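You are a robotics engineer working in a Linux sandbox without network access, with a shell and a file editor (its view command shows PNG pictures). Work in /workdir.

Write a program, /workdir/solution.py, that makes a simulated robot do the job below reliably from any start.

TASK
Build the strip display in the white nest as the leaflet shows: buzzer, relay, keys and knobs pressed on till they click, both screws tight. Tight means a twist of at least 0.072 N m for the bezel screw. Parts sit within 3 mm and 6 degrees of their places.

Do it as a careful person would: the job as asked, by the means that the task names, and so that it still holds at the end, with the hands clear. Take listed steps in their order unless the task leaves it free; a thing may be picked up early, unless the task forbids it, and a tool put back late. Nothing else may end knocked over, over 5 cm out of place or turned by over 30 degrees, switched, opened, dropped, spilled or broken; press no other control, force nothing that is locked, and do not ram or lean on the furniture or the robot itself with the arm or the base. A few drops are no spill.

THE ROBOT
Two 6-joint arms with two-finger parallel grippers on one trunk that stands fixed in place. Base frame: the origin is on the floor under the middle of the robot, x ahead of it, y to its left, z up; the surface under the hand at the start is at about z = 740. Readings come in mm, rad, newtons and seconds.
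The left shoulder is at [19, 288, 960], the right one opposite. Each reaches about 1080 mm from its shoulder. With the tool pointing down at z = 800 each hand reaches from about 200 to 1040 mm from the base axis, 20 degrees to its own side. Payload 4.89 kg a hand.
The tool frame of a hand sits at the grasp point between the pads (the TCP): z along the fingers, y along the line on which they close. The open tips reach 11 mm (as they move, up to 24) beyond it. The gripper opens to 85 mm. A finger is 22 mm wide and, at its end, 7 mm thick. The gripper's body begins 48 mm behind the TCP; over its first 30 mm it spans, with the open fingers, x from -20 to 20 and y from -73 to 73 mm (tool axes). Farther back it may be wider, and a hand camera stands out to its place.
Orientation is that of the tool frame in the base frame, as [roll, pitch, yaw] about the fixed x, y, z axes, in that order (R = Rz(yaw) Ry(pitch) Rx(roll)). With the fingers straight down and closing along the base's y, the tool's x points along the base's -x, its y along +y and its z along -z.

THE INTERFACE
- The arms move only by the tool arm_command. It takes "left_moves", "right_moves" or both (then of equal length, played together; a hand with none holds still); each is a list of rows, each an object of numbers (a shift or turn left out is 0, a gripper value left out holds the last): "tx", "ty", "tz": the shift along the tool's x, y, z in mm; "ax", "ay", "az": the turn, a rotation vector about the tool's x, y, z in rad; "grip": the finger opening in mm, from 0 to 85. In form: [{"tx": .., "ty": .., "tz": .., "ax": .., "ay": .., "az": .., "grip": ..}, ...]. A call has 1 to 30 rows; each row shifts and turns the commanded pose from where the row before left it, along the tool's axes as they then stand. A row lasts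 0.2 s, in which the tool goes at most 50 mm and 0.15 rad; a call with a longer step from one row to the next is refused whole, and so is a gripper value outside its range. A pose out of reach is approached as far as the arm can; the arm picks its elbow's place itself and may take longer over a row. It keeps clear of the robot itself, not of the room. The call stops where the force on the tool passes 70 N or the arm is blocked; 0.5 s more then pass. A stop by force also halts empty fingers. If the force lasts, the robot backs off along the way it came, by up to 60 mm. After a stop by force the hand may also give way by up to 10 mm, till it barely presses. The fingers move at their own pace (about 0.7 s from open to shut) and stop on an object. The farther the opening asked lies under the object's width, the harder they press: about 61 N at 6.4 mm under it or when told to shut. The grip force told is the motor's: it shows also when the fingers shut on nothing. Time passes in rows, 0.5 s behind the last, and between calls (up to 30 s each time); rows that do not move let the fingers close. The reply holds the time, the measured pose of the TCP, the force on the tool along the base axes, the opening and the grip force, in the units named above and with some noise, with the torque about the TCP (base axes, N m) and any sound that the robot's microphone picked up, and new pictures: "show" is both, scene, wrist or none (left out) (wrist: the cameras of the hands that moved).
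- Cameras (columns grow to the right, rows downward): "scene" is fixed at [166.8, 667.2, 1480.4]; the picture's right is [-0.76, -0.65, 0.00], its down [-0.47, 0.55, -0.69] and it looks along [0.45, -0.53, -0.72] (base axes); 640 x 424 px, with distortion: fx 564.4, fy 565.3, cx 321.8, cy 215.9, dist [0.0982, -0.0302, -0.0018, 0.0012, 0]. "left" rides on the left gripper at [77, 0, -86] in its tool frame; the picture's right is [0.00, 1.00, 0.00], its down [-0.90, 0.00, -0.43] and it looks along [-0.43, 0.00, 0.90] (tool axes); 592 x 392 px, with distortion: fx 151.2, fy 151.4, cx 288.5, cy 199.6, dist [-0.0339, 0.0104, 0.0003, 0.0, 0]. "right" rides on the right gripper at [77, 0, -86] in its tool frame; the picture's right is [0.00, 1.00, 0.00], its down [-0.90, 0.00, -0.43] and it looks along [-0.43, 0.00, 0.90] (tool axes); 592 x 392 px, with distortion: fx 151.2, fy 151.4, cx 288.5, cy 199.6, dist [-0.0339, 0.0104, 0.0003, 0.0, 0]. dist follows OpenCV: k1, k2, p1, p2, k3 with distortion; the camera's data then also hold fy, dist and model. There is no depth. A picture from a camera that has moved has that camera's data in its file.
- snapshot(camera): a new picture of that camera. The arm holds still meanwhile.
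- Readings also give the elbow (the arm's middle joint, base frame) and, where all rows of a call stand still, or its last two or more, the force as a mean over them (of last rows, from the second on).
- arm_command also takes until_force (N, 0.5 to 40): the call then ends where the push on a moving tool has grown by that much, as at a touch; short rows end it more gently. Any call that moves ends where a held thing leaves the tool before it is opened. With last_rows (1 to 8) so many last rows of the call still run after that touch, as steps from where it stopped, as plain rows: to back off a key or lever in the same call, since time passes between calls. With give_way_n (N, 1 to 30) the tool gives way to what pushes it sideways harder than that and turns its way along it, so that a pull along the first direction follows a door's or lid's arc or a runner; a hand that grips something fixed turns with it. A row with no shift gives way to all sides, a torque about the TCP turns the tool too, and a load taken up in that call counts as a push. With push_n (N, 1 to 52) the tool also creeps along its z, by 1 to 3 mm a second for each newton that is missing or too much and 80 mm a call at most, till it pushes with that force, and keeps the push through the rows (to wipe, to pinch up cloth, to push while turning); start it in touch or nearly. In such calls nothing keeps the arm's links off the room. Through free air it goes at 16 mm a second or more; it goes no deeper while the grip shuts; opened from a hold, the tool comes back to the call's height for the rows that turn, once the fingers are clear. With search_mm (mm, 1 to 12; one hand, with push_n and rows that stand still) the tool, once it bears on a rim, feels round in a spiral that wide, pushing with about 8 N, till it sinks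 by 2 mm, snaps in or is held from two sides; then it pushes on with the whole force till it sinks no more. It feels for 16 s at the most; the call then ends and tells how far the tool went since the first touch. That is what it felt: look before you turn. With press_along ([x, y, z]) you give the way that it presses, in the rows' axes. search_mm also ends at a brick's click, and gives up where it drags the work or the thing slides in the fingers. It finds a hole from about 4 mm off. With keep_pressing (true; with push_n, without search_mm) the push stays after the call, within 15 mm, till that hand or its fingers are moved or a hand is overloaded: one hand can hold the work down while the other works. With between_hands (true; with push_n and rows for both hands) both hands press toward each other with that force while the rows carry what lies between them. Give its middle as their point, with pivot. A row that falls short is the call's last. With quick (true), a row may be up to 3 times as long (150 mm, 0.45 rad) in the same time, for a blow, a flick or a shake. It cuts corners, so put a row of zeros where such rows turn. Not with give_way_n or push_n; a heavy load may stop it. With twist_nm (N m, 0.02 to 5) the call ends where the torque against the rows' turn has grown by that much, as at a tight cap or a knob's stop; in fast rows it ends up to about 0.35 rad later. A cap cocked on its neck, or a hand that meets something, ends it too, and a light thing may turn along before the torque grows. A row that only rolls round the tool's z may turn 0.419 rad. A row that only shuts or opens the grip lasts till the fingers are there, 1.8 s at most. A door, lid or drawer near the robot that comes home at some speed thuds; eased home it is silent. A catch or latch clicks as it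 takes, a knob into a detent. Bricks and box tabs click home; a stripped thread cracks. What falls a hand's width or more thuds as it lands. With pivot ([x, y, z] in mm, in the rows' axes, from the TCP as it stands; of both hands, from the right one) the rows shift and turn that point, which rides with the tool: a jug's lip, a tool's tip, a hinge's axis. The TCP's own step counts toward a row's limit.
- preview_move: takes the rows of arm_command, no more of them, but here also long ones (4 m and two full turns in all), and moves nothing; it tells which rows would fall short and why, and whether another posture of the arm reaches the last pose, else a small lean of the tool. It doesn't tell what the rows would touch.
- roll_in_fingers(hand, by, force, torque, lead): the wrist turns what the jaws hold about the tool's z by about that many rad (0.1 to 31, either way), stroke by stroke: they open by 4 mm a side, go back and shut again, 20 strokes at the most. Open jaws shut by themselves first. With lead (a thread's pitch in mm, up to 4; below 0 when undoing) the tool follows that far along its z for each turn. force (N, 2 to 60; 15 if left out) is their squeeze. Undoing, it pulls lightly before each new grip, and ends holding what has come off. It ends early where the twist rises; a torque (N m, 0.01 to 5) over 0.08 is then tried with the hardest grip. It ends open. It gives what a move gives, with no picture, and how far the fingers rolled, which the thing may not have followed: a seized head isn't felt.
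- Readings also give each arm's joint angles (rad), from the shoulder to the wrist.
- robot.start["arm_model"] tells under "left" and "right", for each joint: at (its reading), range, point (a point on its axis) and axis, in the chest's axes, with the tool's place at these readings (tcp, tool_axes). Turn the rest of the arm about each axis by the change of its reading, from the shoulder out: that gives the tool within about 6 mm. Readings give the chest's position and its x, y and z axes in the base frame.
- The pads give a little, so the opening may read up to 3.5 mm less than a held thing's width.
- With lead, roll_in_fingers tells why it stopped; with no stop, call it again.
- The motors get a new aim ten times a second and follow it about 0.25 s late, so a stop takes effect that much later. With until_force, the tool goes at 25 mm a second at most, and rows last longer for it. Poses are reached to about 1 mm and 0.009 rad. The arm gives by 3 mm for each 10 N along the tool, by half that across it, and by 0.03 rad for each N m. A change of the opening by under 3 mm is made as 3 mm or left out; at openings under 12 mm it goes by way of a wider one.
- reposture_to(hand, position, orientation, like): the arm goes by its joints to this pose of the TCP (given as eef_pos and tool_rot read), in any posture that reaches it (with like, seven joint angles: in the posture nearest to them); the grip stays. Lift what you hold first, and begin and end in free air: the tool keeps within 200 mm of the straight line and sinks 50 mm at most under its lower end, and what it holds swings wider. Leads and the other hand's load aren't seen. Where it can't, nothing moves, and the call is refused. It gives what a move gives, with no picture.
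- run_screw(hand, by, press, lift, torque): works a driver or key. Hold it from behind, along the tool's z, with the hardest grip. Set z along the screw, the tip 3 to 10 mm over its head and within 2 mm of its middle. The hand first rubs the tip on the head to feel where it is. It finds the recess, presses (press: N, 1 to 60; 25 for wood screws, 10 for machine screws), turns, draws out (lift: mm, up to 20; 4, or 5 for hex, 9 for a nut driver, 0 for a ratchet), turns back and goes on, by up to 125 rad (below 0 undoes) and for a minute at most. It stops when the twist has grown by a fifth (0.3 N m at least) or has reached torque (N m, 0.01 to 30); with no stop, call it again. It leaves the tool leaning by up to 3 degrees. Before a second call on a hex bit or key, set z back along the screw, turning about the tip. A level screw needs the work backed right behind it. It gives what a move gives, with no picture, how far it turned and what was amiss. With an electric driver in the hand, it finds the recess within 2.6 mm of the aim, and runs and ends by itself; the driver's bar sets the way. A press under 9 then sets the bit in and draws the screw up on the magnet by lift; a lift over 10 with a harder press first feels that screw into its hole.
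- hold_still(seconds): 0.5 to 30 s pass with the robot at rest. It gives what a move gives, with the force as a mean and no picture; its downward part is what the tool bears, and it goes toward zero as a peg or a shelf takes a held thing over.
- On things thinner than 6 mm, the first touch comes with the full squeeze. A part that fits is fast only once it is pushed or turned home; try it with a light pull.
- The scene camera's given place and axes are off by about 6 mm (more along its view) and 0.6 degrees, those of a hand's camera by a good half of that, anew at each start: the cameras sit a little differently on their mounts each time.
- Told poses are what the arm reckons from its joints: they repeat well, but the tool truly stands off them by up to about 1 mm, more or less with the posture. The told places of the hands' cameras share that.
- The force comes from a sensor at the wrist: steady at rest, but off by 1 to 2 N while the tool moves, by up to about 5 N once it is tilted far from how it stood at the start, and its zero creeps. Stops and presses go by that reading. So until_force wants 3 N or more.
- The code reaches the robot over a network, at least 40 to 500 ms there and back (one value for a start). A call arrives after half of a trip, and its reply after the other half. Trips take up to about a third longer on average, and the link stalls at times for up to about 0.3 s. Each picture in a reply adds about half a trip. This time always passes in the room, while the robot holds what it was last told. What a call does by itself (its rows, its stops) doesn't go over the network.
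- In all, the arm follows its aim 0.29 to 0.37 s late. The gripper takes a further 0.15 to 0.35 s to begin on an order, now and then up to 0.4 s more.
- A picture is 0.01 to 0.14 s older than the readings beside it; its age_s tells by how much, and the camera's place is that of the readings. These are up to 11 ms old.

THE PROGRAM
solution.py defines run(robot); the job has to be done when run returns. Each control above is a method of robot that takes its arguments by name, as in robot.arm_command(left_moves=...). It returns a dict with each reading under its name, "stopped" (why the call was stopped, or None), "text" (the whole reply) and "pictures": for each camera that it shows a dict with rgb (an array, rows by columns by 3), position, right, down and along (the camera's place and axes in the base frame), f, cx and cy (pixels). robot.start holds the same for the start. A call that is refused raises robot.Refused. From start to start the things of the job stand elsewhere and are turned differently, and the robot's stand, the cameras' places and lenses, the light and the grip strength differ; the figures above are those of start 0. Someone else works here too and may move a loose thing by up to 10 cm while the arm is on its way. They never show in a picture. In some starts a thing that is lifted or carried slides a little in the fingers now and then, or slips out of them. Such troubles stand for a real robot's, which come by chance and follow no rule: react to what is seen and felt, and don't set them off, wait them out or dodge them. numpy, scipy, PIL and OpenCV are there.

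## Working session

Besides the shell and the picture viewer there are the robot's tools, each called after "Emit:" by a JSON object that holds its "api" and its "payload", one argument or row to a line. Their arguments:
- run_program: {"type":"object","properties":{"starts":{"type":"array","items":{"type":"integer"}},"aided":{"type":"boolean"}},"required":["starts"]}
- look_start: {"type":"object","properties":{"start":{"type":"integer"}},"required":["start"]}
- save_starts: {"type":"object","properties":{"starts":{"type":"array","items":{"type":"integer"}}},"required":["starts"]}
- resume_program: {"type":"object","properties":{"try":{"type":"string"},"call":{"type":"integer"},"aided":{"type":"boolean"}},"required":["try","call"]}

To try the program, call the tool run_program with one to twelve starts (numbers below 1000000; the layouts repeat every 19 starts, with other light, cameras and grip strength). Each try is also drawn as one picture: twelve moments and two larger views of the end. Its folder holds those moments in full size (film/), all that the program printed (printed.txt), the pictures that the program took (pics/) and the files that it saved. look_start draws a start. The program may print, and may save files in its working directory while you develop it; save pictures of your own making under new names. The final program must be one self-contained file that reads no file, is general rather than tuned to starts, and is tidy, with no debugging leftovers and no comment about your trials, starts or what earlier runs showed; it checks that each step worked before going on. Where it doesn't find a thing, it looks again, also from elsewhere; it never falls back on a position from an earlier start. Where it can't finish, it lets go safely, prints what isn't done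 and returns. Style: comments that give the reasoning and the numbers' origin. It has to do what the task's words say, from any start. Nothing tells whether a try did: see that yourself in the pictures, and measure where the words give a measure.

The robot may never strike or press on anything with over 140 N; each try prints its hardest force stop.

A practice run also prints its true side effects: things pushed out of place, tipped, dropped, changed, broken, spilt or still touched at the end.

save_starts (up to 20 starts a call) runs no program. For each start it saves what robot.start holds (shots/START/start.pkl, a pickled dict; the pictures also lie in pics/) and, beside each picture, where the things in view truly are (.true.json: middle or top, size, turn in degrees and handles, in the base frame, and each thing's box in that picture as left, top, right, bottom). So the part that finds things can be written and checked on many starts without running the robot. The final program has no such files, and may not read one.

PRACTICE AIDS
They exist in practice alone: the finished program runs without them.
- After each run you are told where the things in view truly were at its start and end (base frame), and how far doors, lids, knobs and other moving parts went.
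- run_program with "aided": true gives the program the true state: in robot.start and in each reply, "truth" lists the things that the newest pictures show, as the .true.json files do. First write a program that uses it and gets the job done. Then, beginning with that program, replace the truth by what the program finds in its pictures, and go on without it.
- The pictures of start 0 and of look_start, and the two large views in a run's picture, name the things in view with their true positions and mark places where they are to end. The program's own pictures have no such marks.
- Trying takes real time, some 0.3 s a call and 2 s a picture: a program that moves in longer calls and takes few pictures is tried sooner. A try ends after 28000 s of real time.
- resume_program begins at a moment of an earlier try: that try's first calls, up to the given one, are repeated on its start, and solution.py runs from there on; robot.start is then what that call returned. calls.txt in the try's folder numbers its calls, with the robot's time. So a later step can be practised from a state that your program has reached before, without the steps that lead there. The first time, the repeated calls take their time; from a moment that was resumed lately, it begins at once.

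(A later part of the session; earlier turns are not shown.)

Emit:
{"api": "run_program", "payload": {
  "starts": [0],
  "aided": true
}}

```text
start 0: the program ran to its end; ended at 150 s after 66 calls; force stops 0; side effects: none; picture: runs/010_start0/film.png
truly, at the start (base frame, mm): rear housing middle [690.0, 324.0, 755.0], turned -103.0 degrees; circuit board middle [594.0, 350.0, 757.0], turned 91.0 degrees; orange spacer middle [455.0, -40.0, 745.0], turned -80.0 degrees; orange spacer middle [429.0, -160.0, 745.0], turned 143.0 degrees; orange spacer middle [520.0, -121.0, 745.0], turned 100.0 degrees; orange spacer middle [447.0, 200.0, 745.0], turned 54.0 degrees; screen module middle [599.0, -215.0, 744.0], turned -151.0 degrees; front bezel middle [505.0, 305.0, 752.0], turned -90.0 degrees; round buzzer middle [718.0, 88.0, 745.0], turned -45.0 degrees; yellow relay middle [767.0, -131.0, 745.0], turned -20.0 degrees; red key cap middle [622.0, -288.0, 745.0], turned 157.0 degrees; blue key cap middle [422.0, 34.0, 745.0], turned 164.0 degrees; white key cap middle [550.0, -356.0, 745.0], turned -55.0 degrees; bezel screw middle [536.0, 59.0, 743.0], turned 120.0 degrees; bezel screw middle [403.0, -34.0, 743.0], turned -131.0 degrees; silver knob middle [472.0, 107.0, 747.0], turned -19.0 degrees
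truly, at the end (base frame, mm): rear housing middle [679.0, 328.0, 755.0], turned -108.0 degrees; circuit board middle [630.0, 57.0, 776.0], turned -119.0 degrees; orange spacer middle [455.0, -40.0, 745.0], turned -80.0 degrees; orange spacer middle [429.0, -160.0, 745.0], turned 143.0 degrees; orange spacer middle [520.0, -121.0, 745.0], turned 100.0 degrees; orange spacer middle [447.0, 200.0, 745.0], turned 54.0 degrees; screen module middle [599.0, -215.0, 744.0], turned -151.0 degrees; front bezel middle [505.0, 305.0, 752.0], turned -90.0 degrees; round buzzer middle [638.0, 57.0, 775.0], turned -45.0 degrees; yellow relay middle [767.0, -131.0, 745.0], turned -20.0 degrees; red key cap middle [622.0, -288.0, 745.0], turned 157.0 degrees; blue key cap middle [422.0, 34.0, 745.0], turned 164.0 degrees; white key cap middle [550.0, -356.0, 745.0], turned -55.0 degrees; bezel screw middle [536.0, 59.0, 743.0], turned 120.0 degrees; bezel screw middle [403.0, -34.0, 743.0], turned -131.0 degrees; silver knob middle [472.0, 107.0, 747.0], turned -19.0 degrees
mount [ 77.02   2.64 -90.1 ] [635.04   0.47 739.  ] 0.9983065198983911
  refine [-0.1   0.26  0.04 -6.07] 0.98 332
housing gap 45.9 1.0 [ 1.1 -1.2  6.4] [ 1.56  0.24 35.45]
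  inhand [  0.11  -1.82  -0.62 -16.21  -8.92  -2.36] 0.15 234
  err [-0.27  0.24] [-0.25  1.98 -2.95]
  touch [-0.44 -0.37  6.08] [0.6 0.  0.1] 
  refine [ 0.    1.79 -1.52  0.13] 0.51 331
  refine [  0.96   1.54  -0.09 -31.68] 1.0 428
board gap 22.0 60.8 [0.2 0.1 0.2] [ 0.31 -3.24 27.  ]
  inhand [ 0.01  0.08 -0.13 -2.75  1.19  1.11] 0.94 270
[0.36 0.61 1.59 2.2  1.57 3.06]
  err [-7.68 60.98] [  -2.87    3.56 -444.46]
  touch [-60.08  -5.69  37.56] [ 0.3  0.2 -0.5] 
  refine [ 0.98  0.38  2.21 -0.36] 0.31 427
  refine [-0.    0.18 -0.6   0.04] 1.0 62
buzzer gap 13.9 36.9 [0.5 0.3 0.4] [ 1.56 -4.33 30.5 ]
  inhand [  0.65  -0.56  -1.47   0.68 -10.36   0.  ] 0.77 43
  err [-0.67  5.87] [ -3.23  -1.24 -44.26]
  touch [-56.6    1.52  29.99] [ 0.9 -0.4  0.7] stopped in row 7 (left hand): the force 
  press 10 [-56.39   1.75  29.89] [ 0.2 -1.   8.9] 
  press 20 [-56.04   2.42  28.79] [-3.2  0.1 21.6] 
  press 30 [-55.84   2.78  28.79] [-5.6  1.6 29.9] 
  press 40 [-55.72   2.99  27.59] [-5.6  0.8 36.9] 
tilt 0 38.10000000000002 24.0
tilt 0.5 38.60000000000002 26.33566241001518
tilt 0.785 28.899999999999977 24.75239545217182
tilt 0.95 28.299999999999955 22.90796469981632
tilt -0.5 39.200000000000045 26.33566241001518
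tilt -0.7 39.5 25.442607054442323
```

```bash
cd /workdir; ls; ls dev runs; wc dev/*.py
```

```text
dev
pics
runs
shots
solution.py
start0
tmp
dev:
base0.py
dbg.py
geo.py
off.py
p0_head.py
p1_vision.py
p2_parts.py
p3_arm.py
x1.py

runs:
002_start0
003_start0
004_start0
005_start0
006_start0
007_start0
008_start0
009_start0
010_start0
   43   108  1987 dev/base0.py
    7    26   482 dev/dbg.py
   26    81  1482 dev/geo.py
   68   217  4077 dev/off.py
    9    20   150 dev/p0_head.py
  269  1594 12034 dev/p1_vision.py
   88   496  3332 dev/p2_parts.py
  141   798  6866 dev/p3_arm.py
   65   174  4476 dev/x1.py
  716  3514 34886 total
```

```bash
cd /workdir; cat dev/p0_head.py dev/p1_vision.py
```

```text
import math
from dataclasses import dataclass

import cv2
import numpy as np
from scipy import ndimage
from scipy.spatial.transform import Rotation


# ----------------------------------------------------------------------------------------------
# Rigid motions (4 x 4, mm)
# ----------------------------------------------------------------------------------------------

def frame(shift=(0, 0, 0), turn=(0, 0, 0)):
    """The motion with that shift and that rotation vector."""
    T = np.eye(4)
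    T[:3, :3] = cv2.Rodrigues(np.array(turn, float))[0]
    T[:3, 3] = shift
    return T


def at(x=0.0, y=0.0, z=0.0, yaw=0.0):
    return frame((x, y, z), (0, 0, yaw))


def inv(T):
    out = np.eye(4)
    out[:3, :3] = T[:3, :3].T
    out[:3, 3] = -T[:3, :3].T @ T[:3, 3]
    return out


def apply(T, points):
    return np.asarray(points, float) @ T[:3, :3].T + T[:3, 3]


def rotvec(T):
    return Rotation.from_matrix(T[:3, :3]).as_rotvec()


def heading(v):
    return math.atan2(v[1], v[0])


def wrap(angle, period=2 * math.pi):
    return (angle + period / 2) % period - period / 2


def unit(v):
    v = np.asarray(v, float)
    return v / np.maximum(np.linalg.norm(v, axis=-1, keepdims=True), 1e-9)


def shifted(T, shift):
    """T moved along the base axes."""
    out = T.copy()
    out[:3, 3] += shift
    return out


# ----------------------------------------------------------------------------------------------
# Pictures
# ----------------------------------------------------------------------------------------------

class View:
    """A picture with its lens and the camera's pose (axes: right, down, along)."""

    def __init__(self, picture, tool=None, gap=None):
        self.rgb = np.ascontiguousarray(picture["rgb"][..., :3]).astype(np.float32)
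        self.focal = np.array([picture["f"], picture.get("fy", picture["f"])], float)
        self.centre = np.array([picture["cx"], picture["cy"]], float)
        self.dist = np.array(picture.get("dist", np.zeros(5)), float)
        u, _, vt = np.linalg.svd(np.array([picture["right"], picture["down"], picture["along"]], float).T)
        self.pose = np.eye(4)
        self.pose[:3, :3] = u @ vt
        self.pose[:3, 3] = picture["position"]
        self.tool, self.gap = tool, gap

    def pixels(self, q):
        """Pixels of points given in the camera's axes."""
        z = np.maximum(q[..., 2], 1e-3)
        x, y = np.clip(q[..., 0] / z, -4, 4), np.clip(q[..., 1] / z, -4, 4)
        k1, k2, p1, p2, k3 = self.dist
        r2 = x * x + y * y
        k = 1 + r2 * (k1 + r2 * (k2 + r2 * k3))
        bent = np.stack([x * k + 2 * p1 * x * y + p2 * (r2 + 2 * x * x),
                         y * k + p1 * (r2 + 2 * y * y) + 2 * p2 * x * y], -1)
        return bent * self.focal + self.centre

    def project(self, points):
        return self.pixels(apply(inv(self.pose), points))

    def inside(self, uv, margin=0):
        h, w = self.rgb.shape[:2]
        return ((uv[..., 0] >= margin) & (uv[..., 0] <= w - 1 - margin)
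                & (uv[..., 1] >= margin) & (uv[..., 1] <= h - 1 - margin))

    def sample(self, uv, smooth=cv2.INTER_LINEAR):
        """Colours at an array of pixels (one or two axes before the last)."""
        grid = np.asarray(uv, np.float32)
        flat = grid if grid.ndim == 3 else grid.reshape(-1, 1, 2)
        out = cv2.remap(self.rgb, flat, None, smooth, borderMode=cv2.BORDER_REPLICATE)
        return out.reshape(grid.shape[:-1] + (3,))


# ----------------------------------------------------------------------------------------------
# Shapes, and fitting their edges to pictures
# ----------------------------------------------------------------------------------------------

class Shape:
    """A part as boxes and upright cylinders, with the edges that show on it."""

    def __init__(self, step=3.0):
        self.step = step
        self.points, self.tangents, self.signs = np.zeros((0, 3)), np.zeros((0, 3)), np.zeros(0)
        self.boxes, self.cylinders, self.outlines = [], [], []

    def _add(self, points, tangents, sign):
        self.points = np.vstack([self.points, points])
        self.tangents = np.vstack([self.tangents, tangents])
        self.signs = np.r_[self.signs, np.full(len(points), sign)]
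        return self

    def line(self, a, b, sign=0):
        """sign: 0 for any step in colour, 1 for a thin bright line."""
        a, b = np.array(a, float), np.array(b, float)
        n = max(1, round(np.linalg.norm(b - a) / self.step - 0.4))
        return self._add(a + np.outer((np.arange(n) + 1) / (n + 1), b - a), np.tile(unit(b - a), (n, 1)), sign)

    def rect(self, x, y, z, length, width, sign=0):
        corners = [(x + i * length / 2, y + j * width / 2, z) for i, j in ((-1, -1), (1, -1), (1, 1), (-1, 1))]
        for i in range(4):
            self.line(corners[i], corners[(i + 1) % 4], sign)
        return self

    def circle(self, x, y, z, radius):
        n = 4 * max(2, round(math.pi / 2 * radius / self.step))
        a = np.arange(n) * 2 * math.pi / n
        return self._add(np.c_[x + radius * np.cos(a), y + radius * np.sin(a), np.full(n, z)],
                         np.c_[-np.sin(a), np.cos(a), np.zeros(n)], 0)

    def box(self, x, y, z0, z1, length, width, edges="top"):
        self.boxes.append([x - length / 2, y - width / 2, z0, x + length / 2, y + width / 2, z1])
        if "top" in edges:
            self.rect(x, y, z1, length, width)
        if "foot" in edges:
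            self.rect(x, y, z0, length, width)
        if "side" in edges:
            for i in (-1, 1):
                for j in (-1, 1):
                    corner = (x + i * length / 2, y + j * width / 2)
                    self.line((*corner, z0), (*corner, z1))
        return self

    def cylinder(self, x, y, z0, z1, radius, edges="top"):
        self.cylinders.append([x, y, z0, z1, radius])
        if "top" in edges:
            self.circle(x, y, z1, radius)
        if "foot" in edges:
            self.circle(x, y, z0, radius)
        if "side" in edges:
            self.outlines.append((x, y, z0, z1, radius))
        return self

    def edges(self, eye):
        """Points, tangents and kinds of the edges, with the cylinders' outlines as seen from eye."""
        extra = Shape(self.step)
        for x, y, z0, z1, radius in self.outlines:
            far = math.hypot(eye[0] - x, eye[1] - y)
            if far > 3 * radius:
                for side in (-1, 1):
                    a = heading((eye[0] - x, eye[1] - y)) + side * math.acos(radius / far)
                    foot = (x + radius * math.cos(a), y + radius * math.sin(a))
                    extra.line((*foot, z0), (*foot, z1))
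        return (np.vstack([self.points, extra.points]), np.vstack([self.tangents, extra.tangents]),
                np.r_[self.signs, extra.signs])

    def hides(self, points, eye, grow=-0.03):
        """Which points (all in the shape's axes) lie behind its solids, these grown by so many mm."""
        d = eye - points
        d = np.where(np.abs(d) < 1e-6, 1e-6, d)
        hidden = np.zeros(len(points), bool)
        for box in self.boxes:
            t0, t1 = (np.array(box[:3]) - grow - points) / d, (np.array(box[3:]) + grow - points) / d
            hidden |= np.maximum(np.minimum(t0, t1).max(1), 0) < np.minimum(np.maximum(t0, t1).min(1), 1)
        flat = (d[:, :2] ** 2).sum(1)
        for x, y, z0, z1, radius in self.cylinders:
            o = points[:, :2] - (x, y)
            mid = -(o * d[:, :2]).sum(1) / flat
            half = np.sqrt(np.maximum(mid ** 2 - ((o ** 2).sum(1) - (radius + grow) ** 2) / flat, 0))
            t0, t1 = (z0 - grow - points[:, 2]) / d[:, 2], (z1 + grow - points[:, 2]) / d[:, 2]
            hidden |= (np.maximum(np.maximum(mid - half, np.minimum(t0, t1)), 0)
                       < np.minimum(np.minimum(mid + half, np.maximum(t0, t1)), 1))
        return hidden


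def seen_edges(view, shape, to_camera, covers):
    """The shape's edge points that the picture shows. covers: (shape, its pose in the camera's axes)."""
    eye = inv(to_camera)[:3, 3]
    points, tangents, signs = shape.edges(eye)
    q = apply(to_camera, points)
    uv = view.pixels(q)
    along = view.pixels(apply(to_camera, points + 0.1 * tangents)) - uv
    keep = (q[:, 2] > 10) & view.inside(uv, 6) & ~shape.hides(points, eye)
    keep &= np.linalg.norm(along, axis=1) > 0.03 * view.focal[0] / np.maximum(q[:, 2], 10)
    for cover, pose in covers:
        back = inv(pose)
        keep &= ~cover.hides(apply(back, q), back[:3, 3], 1.2)
    along = unit(along)
    return np.flatnonzero(keep), points[keep], uv[keep], np.c_[-along[keep, 1], along[keep, 0]], signs[keep]


def find_edges(view, uv, normals, signs, reach):
    """How far along each normal, within reach pixels, the edge lies, and how strong it is."""
    if not len(uv):
        return np.zeros(0), np.zeros(0)
    s = np.arange(-reach - 3, reach + 3.01, 0.25)
    grid = uv[:, None] + s[None, :, None] * normals[:, None]
    along = np.c_[normals[:, 1], -normals[:, 0]][:, None]
    profile = sum(view.sample(grid + k * along, cv2.INTER_CUBIC) for k in (-0.8, 0, 0.8)) / 3
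    slope = 4 * ndimage.gaussian_filter1d(profile, 2.0, axis=1, order=1)
    ridge = -16 * ndimage.gaussian_filter1d(profile.mean(2), 3.2, axis=1, order=2)
    strength = np.where(signs[:, None] == 1, 2 * ridge, np.sqrt((slope ** 2).mean(2)))
    peak = np.zeros_like(strength, bool)
    peak[:, 1:-1] = (strength[:, 1:-1] >= strength[:, :-2]) & (strength[:, 1:-1] > strength[:, 2:])
    # Of several edges in reach, a strong and near one is taken.
    score = np.where(peak & (np.abs(s) <= reach), np.sqrt(np.maximum(strength, 0)) * np.exp(-(s / reach) ** 2), 0)
    best, rows = np.clip(score.argmax(1), 1, len(s) - 2), np.arange(len(uv))
    left, top, right = (strength[rows, best + k] for k in (-1, 0, 1))
    offset = s[best] + 0.125 * (left - right) / np.minimum(left - 2 * top + right, -1e-6)
    found = score[rows, best] > 0
    return np.where(found, offset, 0), np.where(found, top, 0)


@dataclass
class Fit:
    values: np.ndarray
    spread: np.ndarray      # of each value, from the scatter of the edges
    share: float            # of the edge points in view, those found within a pixel
    count: int              # edge points in view


def fit(scene, sigma, reaches=(6, 4, 2.5, 1.5, 1.5)):
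    """Finds the values (start: zeros, expected size: sigma) that lay the shapes' edges on the pictures'.

    scene(values) lists (view, shape, the shape's pose in the camera's axes, covers)."""
    sigma = np.array(sigma, float)
    x = np.zeros(len(sigma))
    info, share, count = np.diag(sigma ** -2.0), 0.0, 0
    for reach in reaches:
        marks, strengths = [], []
        for view, shape, pose, covers in scene(x):
            _, points, uv, normals, signs = seen_edges(view, shape, pose, covers)
            offset, strength = find_edges(view, uv, normals, signs, reach)
            marks.append((points, normals, uv + offset[:, None] * normals))
            strengths.append(strength)
        strength = np.concatenate(strengths)
        count = len(strength)
        if count < 4:
            return Fit(x, sigma, 0.0, count)

        def misses(values):
            return np.concatenate([((view.pixels(apply(pose, points)) - goal) * normals).sum(1)
                                   for (view, _, pose, _), (points, normals, goal) in zip(scene(values), marks)])

        r = misses(x)
        J = np.array([(misses(x + 1e-4 * np.eye(len(x))[i]) - r) / 1e-4 for i in range(len(x))]).T
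        # The grain makes slopes of about 2 grey levels a pixel; an edge is placed to about 0.4 pixel.
        trust = np.clip((strength - 2) / 6, 0, 1) / 0.4 ** 2
        step = np.zeros(len(x))
        for scale in (reach, reach / 2, reach / 3, reach / 4, reach / 4):
            w = trust / (1 + ((r + J @ step) / scale) ** 2)
            info = J.T @ (J * w[:, None]) + np.diag(sigma ** -2.0)
            step = -np.linalg.solve(info, J.T @ (w * r) + x / sigma ** 2)
        x = x + step
        share = float(np.mean((np.abs(r + J @ step) < 1) & (strength > 3)))
    return Fit(x, np.sqrt(np.diag(np.linalg.inv(info))), share, count)
```

```bash
cd /workdir; cat dev/p2_parts.py dev/p3_arm.py dev/dbg.py dev/x1.py
```

```text
# ----------------------------------------------------------------------------------------------
# The parts. Sizes are measured on the parts themselves. Each has its origin under its middle, z up and
# x along the strip, away from the orange tab.
# ----------------------------------------------------------------------------------------------

TABLE = 740.0
NEST_TOP = 12.0
PINS = [(-70.0, -15.0), (-70.0, 15.0), (32.0, -15.0), (32.0, 15.0)]
SWITCHES = {"white key": (67.0, 0.0), "red key": (50.0, 12.0), "blue key": (50.0, -12.0)}
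BUZZER_PEG, RELAY_PEG, SCREEN_X = -52.0, -27.5, -19.0
SHAFT_X, SCREW_X = 92.0, 112.0


def nest_shape():
    s = Shape().box(0, 0, 0, NEST_TOP, 299, 95).rect(-128.5, 0, NEST_TOP, 12, 22)
    for j in (-1, 1):
        for i in (-1, 1):
            s.box(i * 86.7, j * 32.7, NEST_TOP, 17, 62.6, 13.3, "")
        s.box(-129, j * 18.2, NEST_TOP, 17, 13, 13.8, "")
    return s.box(129, 0, NEST_TOP, 17, 13, 50, "")


def housing_shape():
    s = Shape(2.0).rect(0, 0, 13.6, 239.6, 48.2, sign=1).box(-127.5, 0, 0, 8.3, 11, 18)
    s.box(0, 0, 0, 2, 241, 50, "")
    for i in (-1, 1):
        s.box(0, i * 24.1, 0, 13.5, 241.6, 2, "").box(i * 119.8, 0, 0, 13.5, 2, 50.2, "")
        s.cylinder(i * SCREW_X, 0, 2, 30.8, 5.35).circle(i * SCREW_X, 0, 30.8, 2.1)
    for x, y in PINS:
        s.cylinder(x, y, 2, 28, 2, "")
    return s


def board_shape():
    s = Shape(2.0).box(0, 0, 0, 2, 208, 42.7).box(2.9, 0, 2, 12.1, 22.2, 16.2)
    s.cylinder(BUZZER_PEG, 0, 2, 7.5, 2.3).box(RELAY_PEG, 0, 2, 6, 10.3, 6.1)
    for x, y in SWITCHES.values():
        s.box(x, y, 2, 5.4, 8.6, 8.6)
    for i in (-1, 1):
        s.box(i * SHAFT_X, 0, 2, 8.1, 12.2, 12.2).cylinder(i * SHAFT_X, 0, 8.1, 34, 2.8, "")
    for x, y in PINS:
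        s.circle(x, y, 2, 2.35)
    return s


def screen_shape():
    s = Shape(2.0).box(0, 0, 0, 7.5, 114, 43).rect(0, 0, 8, 92, 37.6)
    for x, y in PINS:
        s.circle(x - SCREEN_X, y, 7.5, 2.5)
    return s


def bezel_shape():
    s = Shape(2.0).box(0, 0, 0, 25, 248.3, 57.8).rect(SCREEN_X, 0, 25, 88, 33.7)
    for x, y in SWITCHES.values():
        s.circle(x, y, 25, 6.5)
    for i in (-1, 1):
        s.circle(i * SHAFT_X, 0, 25, 4.2).circle(i * SCREW_X, 0, 25, 2.66)
    return s


def round_shape(radius, height, edges="top foot side"):
    return Shape(1.0).cylinder(0, 0, 0, height, radius, edges)


SHAPES = {
    "nest": nest_shape(), "housing": housing_shape(), "board": board_shape(), "screen": screen_shape(),
    "bezel": bezel_shape(),
    "buzzer": round_shape(7, 10), "spacer": round_shape(6, 11).circle(0, 0, 11, 2.5),
    "knob": round_shape(11, 15, "top"), "key": round_shape(5.5, 24),
    "relay": Shape(1.0).box(0, 0, 0, 10, 17, 13, "top foot side"),
}


def tip_length(gap):
    """How far the finger tips reach beyond the TCP at that opening; they swing on an arc."""
    return float(np.interp(gap, (0, 12, 20, 40, 60, 85), (23.6, 24, 23.7, 22, 18.2, 10.5)))


def hand_shape(gap):
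    """What the hand hides from its own camera, in the tool's axes."""
    tip, s = tip_length(gap), Shape()
    for j in (-1, 1):
        s.box(0, j * (gap / 2 + 3.5), tip - 45, tip, 18, 7, "").box(0, j * (gap / 2 + 9), tip - 50, tip - 7, 15, 12, "")
        s.box(0, j * (gap / 2 + 24), -75, tip - 36, 38, 46, "")
    return s.box(0, 0, -100, -48, 75, 150, "")


# ----------------------------------------------------------------------------------------------
# An arm: its joints, its moves, its camera
# ----------------------------------------------------------------------------------------------

# Fingers straight down, closing along the base's y, the camera on the robot's side.
DOWN = frame(turn=(0, math.pi, 0))

# The hand camera in the tool's axes as the robot's description gives it; calibration refines it.
TOLD_MOUNT = np.array([[0, -0.9024, -0.431, 76.8], [1, 0, 0, 0], [0, -0.431, 0.9024, -86.3], [0, 0, 0, 1]])


class Chain:
    """The arm's joints from robot.start["arm_model"], in the base frame."""

    def __init__(self, model, start):
        chest = np.eye(4)
        chest[:3, :3], chest[:3, 3] = np.array(start["chest axes"]).T, start["chest position"]
        self.used = [i for i, axis in enumerate(model["axis"]) if np.linalg.norm(axis) > 0.5]
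        self.zero = np.array(model["at"])[self.used]
        self.range = np.array(model["range"])[self.used]
        self.points = apply(chest, np.array(model["point"])[self.used])
        self.axes = unit(np.array(model["axis"])[self.used] @ chest[:3, :3].T)
        tool = np.eye(4)
        tool[:3, :3], tool[:3, 3] = np.array(model["tool_axes"]).T, model["tcp"]
        self.tool = chest @ tool

    def forward(self, joints):
        """The tool's pose, and a point on each joint's axis with that axis."""
        T, points, axes = np.eye(4), [], []
        for point, axis, angle in zip(self.points, self.axes, joints - self.zero):
            points.append(apply(T, point))
            axes.append(T[:3, :3] @ axis)
            turn = frame(turn=axis * angle)
            turn[:3, 3] = point - turn[:3, :3] @ point
            T = T @ turn
        return T @ self.tool, np.array(points), np.array(axes)

    def solve(self, goal, joints):
        """The joints for a pose, in the posture of the given ones; None where there are none."""
        joints = joints.copy()
        for _ in range(40):
            T, points, axes = self.forward(joints)
            miss = np.r_[goal[:3, 3] - T[:3, 3], 300 * rotvec(goal @ inv(T))]
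            if np.linalg.norm(miss) < 0.5:
                return joints
            J = np.c_[np.cross(axes, T[:3, 3] - points), 300 * axes].T
            step = np.linalg.solve(J.T @ J + 100 * np.eye(len(joints)), J.T @ miss)
            joints += step * min(1, 0.4 / np.abs(step).max())
        return None

    def easy(self, joints):
        """Clear of the joints' stops, of the stretched arm and of the straight wrist."""
        return bool(np.all(joints > self.range[:, 0] + 0.12) and np.all(joints < self.range[:, 1] - 0.12)
                    and joints[2] > 0.3 and abs(math.sin(joints[4])) > 0.3)


def row_between(a, b):
    step = inv(a) @ b
    return dict(zip(("tx", "ty", "tz", "ax", "ay", "az"), map(float, np.r_[step[:3, 3], rotvec(step)])))


def poses_between(a, b, step=45.0, turn=0.14, extra_roll=0.0):
    """Poses on the straight way from a to b. The tool leans over by the shortest way and rolls about its
    own z; extra_roll (a full turn) sends the roll round the other way."""
    z = (inv(a) @ b)[:3, 2]
    lean = unit(np.cross((0, 0, 1), z)) * math.acos(np.clip(z[2], -1, 1))
    roll = rotvec(inv(a @ frame(turn=lean)) @ b)[2] + extra_roll
    shift = b[:3, 3] - a[:3, 3]
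    n = max(1, math.ceil(max(np.linalg.norm(shift) / step, math.hypot(np.linalg.norm(lean), roll) / turn)))
    return [shifted(a @ frame(turn=lean * k / n) @ at(yaw=roll * k / n), shift * k / n) for k in range(1, n + 1)]


class Arm:
    def __init__(self, robot, side):
        self.robot, self.side = robot, side
        self.chain = Chain(robot.start["arm_model"][side], robot.start)
        self.mount = TOLD_MOUNT.copy()
        self.take(robot.start)
        self.aim = self.pose.copy()     # the commanded pose, from which the next row starts

    def take(self, reply):
        """Keeps what a reply reads for this arm."""
        self.reply = reply
        self.pose = np.eye(4)
        self.pose[:3, :3] = Rotation.from_euler("xyz", reply[self.side + "_tool_rot"]).as_matrix()
        self.pose[:3, 3] = reply[self.side + "_eef_pos"]
        self.joints = np.array(reply[self.side + "_joint angles"])[self.chain.used]
        self.gap = reply[self.side + "_finger_gap"]
        self.force = np.array(reply[self.side + "_wrist_force"])
        self.view = None
        picture = reply.get("pictures", {}).get(self.side)
        if picture is not None:
            # The picture tells its axes with a digit more than the tool's angles have.
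            self.view = View(picture, gap=self.gap)
            self.pose[:3, :3] = Rotation.from_matrix((self.view.pose @ inv(TOLD_MOUNT))[:3, :3]).as_matrix()
            self.view.tool, self.view.pose = self.pose.copy(), self.pose @ self.mount
        return reply

    def follow(self, poses, grip=None, look=False, **options):
        """Sends the tool through these poses, a row each."""
        poses = list(poses) + ([poses[-1]] if look else [])     # a picture is up to 0.14 s old: rest a row
        while poses:
            now, poses = poses[:30], poses[30:]
            rows = [row_between(a, b) for a, b in zip([self.aim] + now, now)]
            if grip is not None:
                rows[0]["grip"], grip = float(grip), None
            show = {"show": "wrist"} if look and not poses else {}
            far = np.linalg.norm(now[-1][:3, 3] - self.aim[:3, 3]) > 15
            self.take(self.robot.arm_command(**{self.side + "_moves": rows}, **options, **show))
            self.aim = now[-1].copy()
            if self.reply["stopped"] or "push_n" in options:
                self.resume()
                break
            if far and not options:
                # The arm stands within a step of its aim, on either side: lean the book-keeping toward it.
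                self.aim[:3, 3] += 0.25 * (self.pose[:3, 3] - self.aim[:3, 3])
                self.aim[:3, :3] = (frame(turn=0.25 * rotvec(self.pose @ inv(self.aim))) @ self.aim)[:3, :3]
        return self.reply

    def resume(self):
        """After the robot has chosen its own end pose, the next row starts from there."""
        if np.linalg.norm(rotvec(self.pose @ inv(self.aim))) > 0.012:
            self.aim = self.pose.copy()
        self.aim[:3, 3] = self.pose[:3, 3]

    def move(self, goal, step=45.0, **options):
        return self.follow(poses_between(self.aim, goal, step), **options)

    def rise(self, height, step=45.0, **options):
        return self.move(shifted(self.aim, (0, 0, height)), step, **options)

    def rest(self, rows=1, **options):
        return self.follow([self.aim] * rows, **options)

    def look(self):
        self.rest(look=True)
        return self.view

    def open_to(self, gap, **options):
        return self.rest(grip=gap, **options)

import pickle
def keep(view,name):
    pickle.dump(dict(rgb=view.rgb.astype(np.uint8),focal=view.focal,centre=view.centre,dist=view.dist,pose=view.pose,tool=view.tool,gap=view.gap),open(name+'.view','wb'))
np.set_printoptions(precision=2,suppress=True,linewidth=170)
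def down(x,y,z,yaw=0): return at(x,y,z,yaw)@DOWN
def extra(r):
    L=r['text'].split('\n'); return ' | '.join(l for l in L if not l.startswith(('clock','left_','right_','chest','left joints','right joints')))[:260]
def covers(a,v): return [(hand_shape(v.gap),inv(a.mount))]
def calibrate(a,N0):
    V=[]
    for u,v,yaw,z in ((-80,0,0,65),(80,0,0,65),(40,0,-1.57,65),(0,30,0,130),(-40,0,1.57,65)):
        T=N0@at(u,v,z,yaw+math.pi/2)@DOWN@at(-60)
        a.move(T,look=True,grip=85); V.append(a.view)
    a.move(N0@at(0,0,60,math.pi/2)@DOWN,grip=0); a.move(N0@at(0,0,41,math.pi/2)@DOWN); a.rise(-12,.7,until_force=3)
    N0=N0.copy(); N0[2,3]=a.pose[2,3]-tip_length(0)-NEST_TOP; a.rise(40)
    def scene(x):
        M=TOLD_MOUNT@frame(x[:3],x[3:6]); N=N0@at(x[6],x[7],0,x[8])
        return [(v,SHAPES['nest'],inv(v.tool@M)@N,[(hand_shape(v.gap),inv(M))]) for v in V]
    f=fit(scene,[4,4,4,.01,.01,.01,10,10,.05],(10,7,4,2.5,1.5,1.5)); x=f.values
    a.mount=TOLD_MOUNT@frame(x[:3],x[3:6]); a.nest=N0@at(x[6],x[7],0,x[8]); print('mount',a.mount[:3,3],a.nest[:3,3],f.share)
def refine(a,shape,T,sig=(3,3,.5,.05),cov=(),reaches=(5,3,2,1.5,1.5)):
    v=a.view; C=inv(v.pose)
    f=fit(lambda x:[(v,shape,C@T@at(*x),covers(a,v)+[(s,C@P) for s,P in cov])],sig,reaches)
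    print('  refine',f.values*[1,1,1,1000],round(f.share,2),f.count); return T@at(*f.values)
def inhand(a,shape,H):
    v=a.view; C=inv(a.mount)
    f=fit(lambda x:[(v,shape,C@H@frame(x[:3],x[3:]),covers(a,v))],[1,1,1,.02,.02,.02],(3,2,1.5,1.5))
    print('  inhand',f.values*[1,1,1,1e3,1e3,1e3],round(f.share,2),f.count); return H@frame(f.values[:3],f.values[3:])
def travel(a,G,z=830,**k):
    P=[];c=a.aim
    for w in (shifted(c,(0,0,max(0,z-c[2,3]))),shifted(G,(0,0,max(0,z-G[2,3]))),G):
        P+=poses_between(c,w); c=w
    return a.follow(P,**k)
def pick(a,name,T,grip_at,yaw,width,low,under=6.4):
    G=lambda T,z: at(*apply(T,grip_at)[:2],z,yaw(T))@DOWN
    travel(a,G(T,795)@at(-60),look=True,grip=width+12); keep(a.view,name+'_over')
    T=refine(a,SHAPES[name],T); tz=T[2,3]
    g=G(T,tz+low+tip_length(width)); a.move(shifted(g,(0,0,15))); a.move(g,3,until_force=5)
    r=a.open_to(max(0,width-under),look=True); keep(a.view,name+'_grip'); H=inv(a.pose)@T
    print(name,'gap',a.gap,r[a.side+'_gripper_force'],a.force,H[:3,3]); H[1,3]-=apply(H,grip_at)[1]
    a.rise(30,10); return H
def down_to(a,name,G,H,hover,depth=6):
    a.move(shifted(G@inv(H),(0,0,hover)),10); print('  err',(a.pose@H)[:2,3]-G[:2,3],1000*rotvec(a.pose@H@inv(G)))
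    r=a.rise(-hover-depth,1,until_force=4); print('  touch',(inv(a.nest)@a.pose@H)[:3,3],a.force,extra(r)[:40])
def press(a,H,n,rows=5,**k):
    r=a.rest(rows,push_n=n,**k); print('  press',n,(inv(a.nest)@a.pose@H)[:3,3],a.force,extra(r))
def run(robot):
    L,R=Arm(robot,'left'),Arm(robot,'right')
    R.move(down(500,-450,1050)); a=L
    a.move(down(600,0,900)); calibrate(a,at(635,0,740,-math.pi/2)); N=a.nest; z=N[2,3]
    along=lambda T: wrap(heading(T[:3,0])+math.pi/2,math.pi)
    H=pick(a,'housing',at(689,318,z,math.radians(-103)),(0,0,0),along,50,2,4)
    travel(a,N@at(0,0,40)@inv(H),look=True); keep(a.view,'housing_hover'); H=inhand(a,SHAPES['housing'],H)
    down_to(a,'housing',N@at(0,0,12),H,12); a.open_to(62); a.rise(50)
    a.move(N@at(0,0,60,math.pi/2)@DOWN@at(-60),look=True,grip=85); keep(a.view,'housing_in'); A=refine(a,SHAPES['housing'],N@at(0,0,12))
    H=pick(a,'board',at(594,350,z,math.radians(91)),(2.9,0,0),lambda T:heading(T[:3,0])-math.pi/2+0,16,3.5)
    # turn half round by way of +90
    travel(a,down(600,200,840,math.pi/2-.1)); travel(a,down(620,100,840,2.4))
    travel(a,A@at(0,0,40)@inv(H),look=True); keep(a.view,'board_hover'); H=inhand(a,SHAPES['board'],H); print(a.joints)
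    down_to(a,'board',A@at(0,0,6),H,28,3); a.open_to(28); a.rise(50); travel(a,down(620,100,840,1.5))
    a.move(N@at(0,0,65,math.pi/2)@DOWN@at(-60),look=True,grip=85); keep(a.view,'board_in'); B=refine(a,SHAPES['board'],A@at(0,0,6),(2,2,3,.02))
    H=pick(a,'buzzer',at(718,88,z),(0,0,0),lambda T:0,14,2)
    travel(a,B@at(-52,0,22,math.pi/2)@inv(H),look=True); keep(a.view,'buzzer_hover'); inhand(a,SHAPES['buzzer'],H)
    down_to(a,'buzzer',B@at(-52,0,2,math.pi/2),H,10,3)
    for n in (10,20,30,40): press(a,H,n)
    a.open_to(26); a.rise(50)
    a.move(N@at(0,0,65,math.pi/2)@DOWN@at(-60),look=True,grip=85); keep(a.view,'buzzer_in')
    a.move(down(500,-30,900),grip=0)
    for t in (0,.5,.785,.95,-.5,-.7):
        G=at(640,300,0,0)@frame(turn=(0,t,0))@DOWN; G[2,3]=z+(24*math.cos(t)+11*abs(math.sin(t)))+5
        travel(a,G,grip=12); a.rise(-14,.7,until_force=3); print('tilt',t,a.pose[2,3]-z,24*math.cos(t)+11*abs(math.sin(t)))
    a.rise(60)
```

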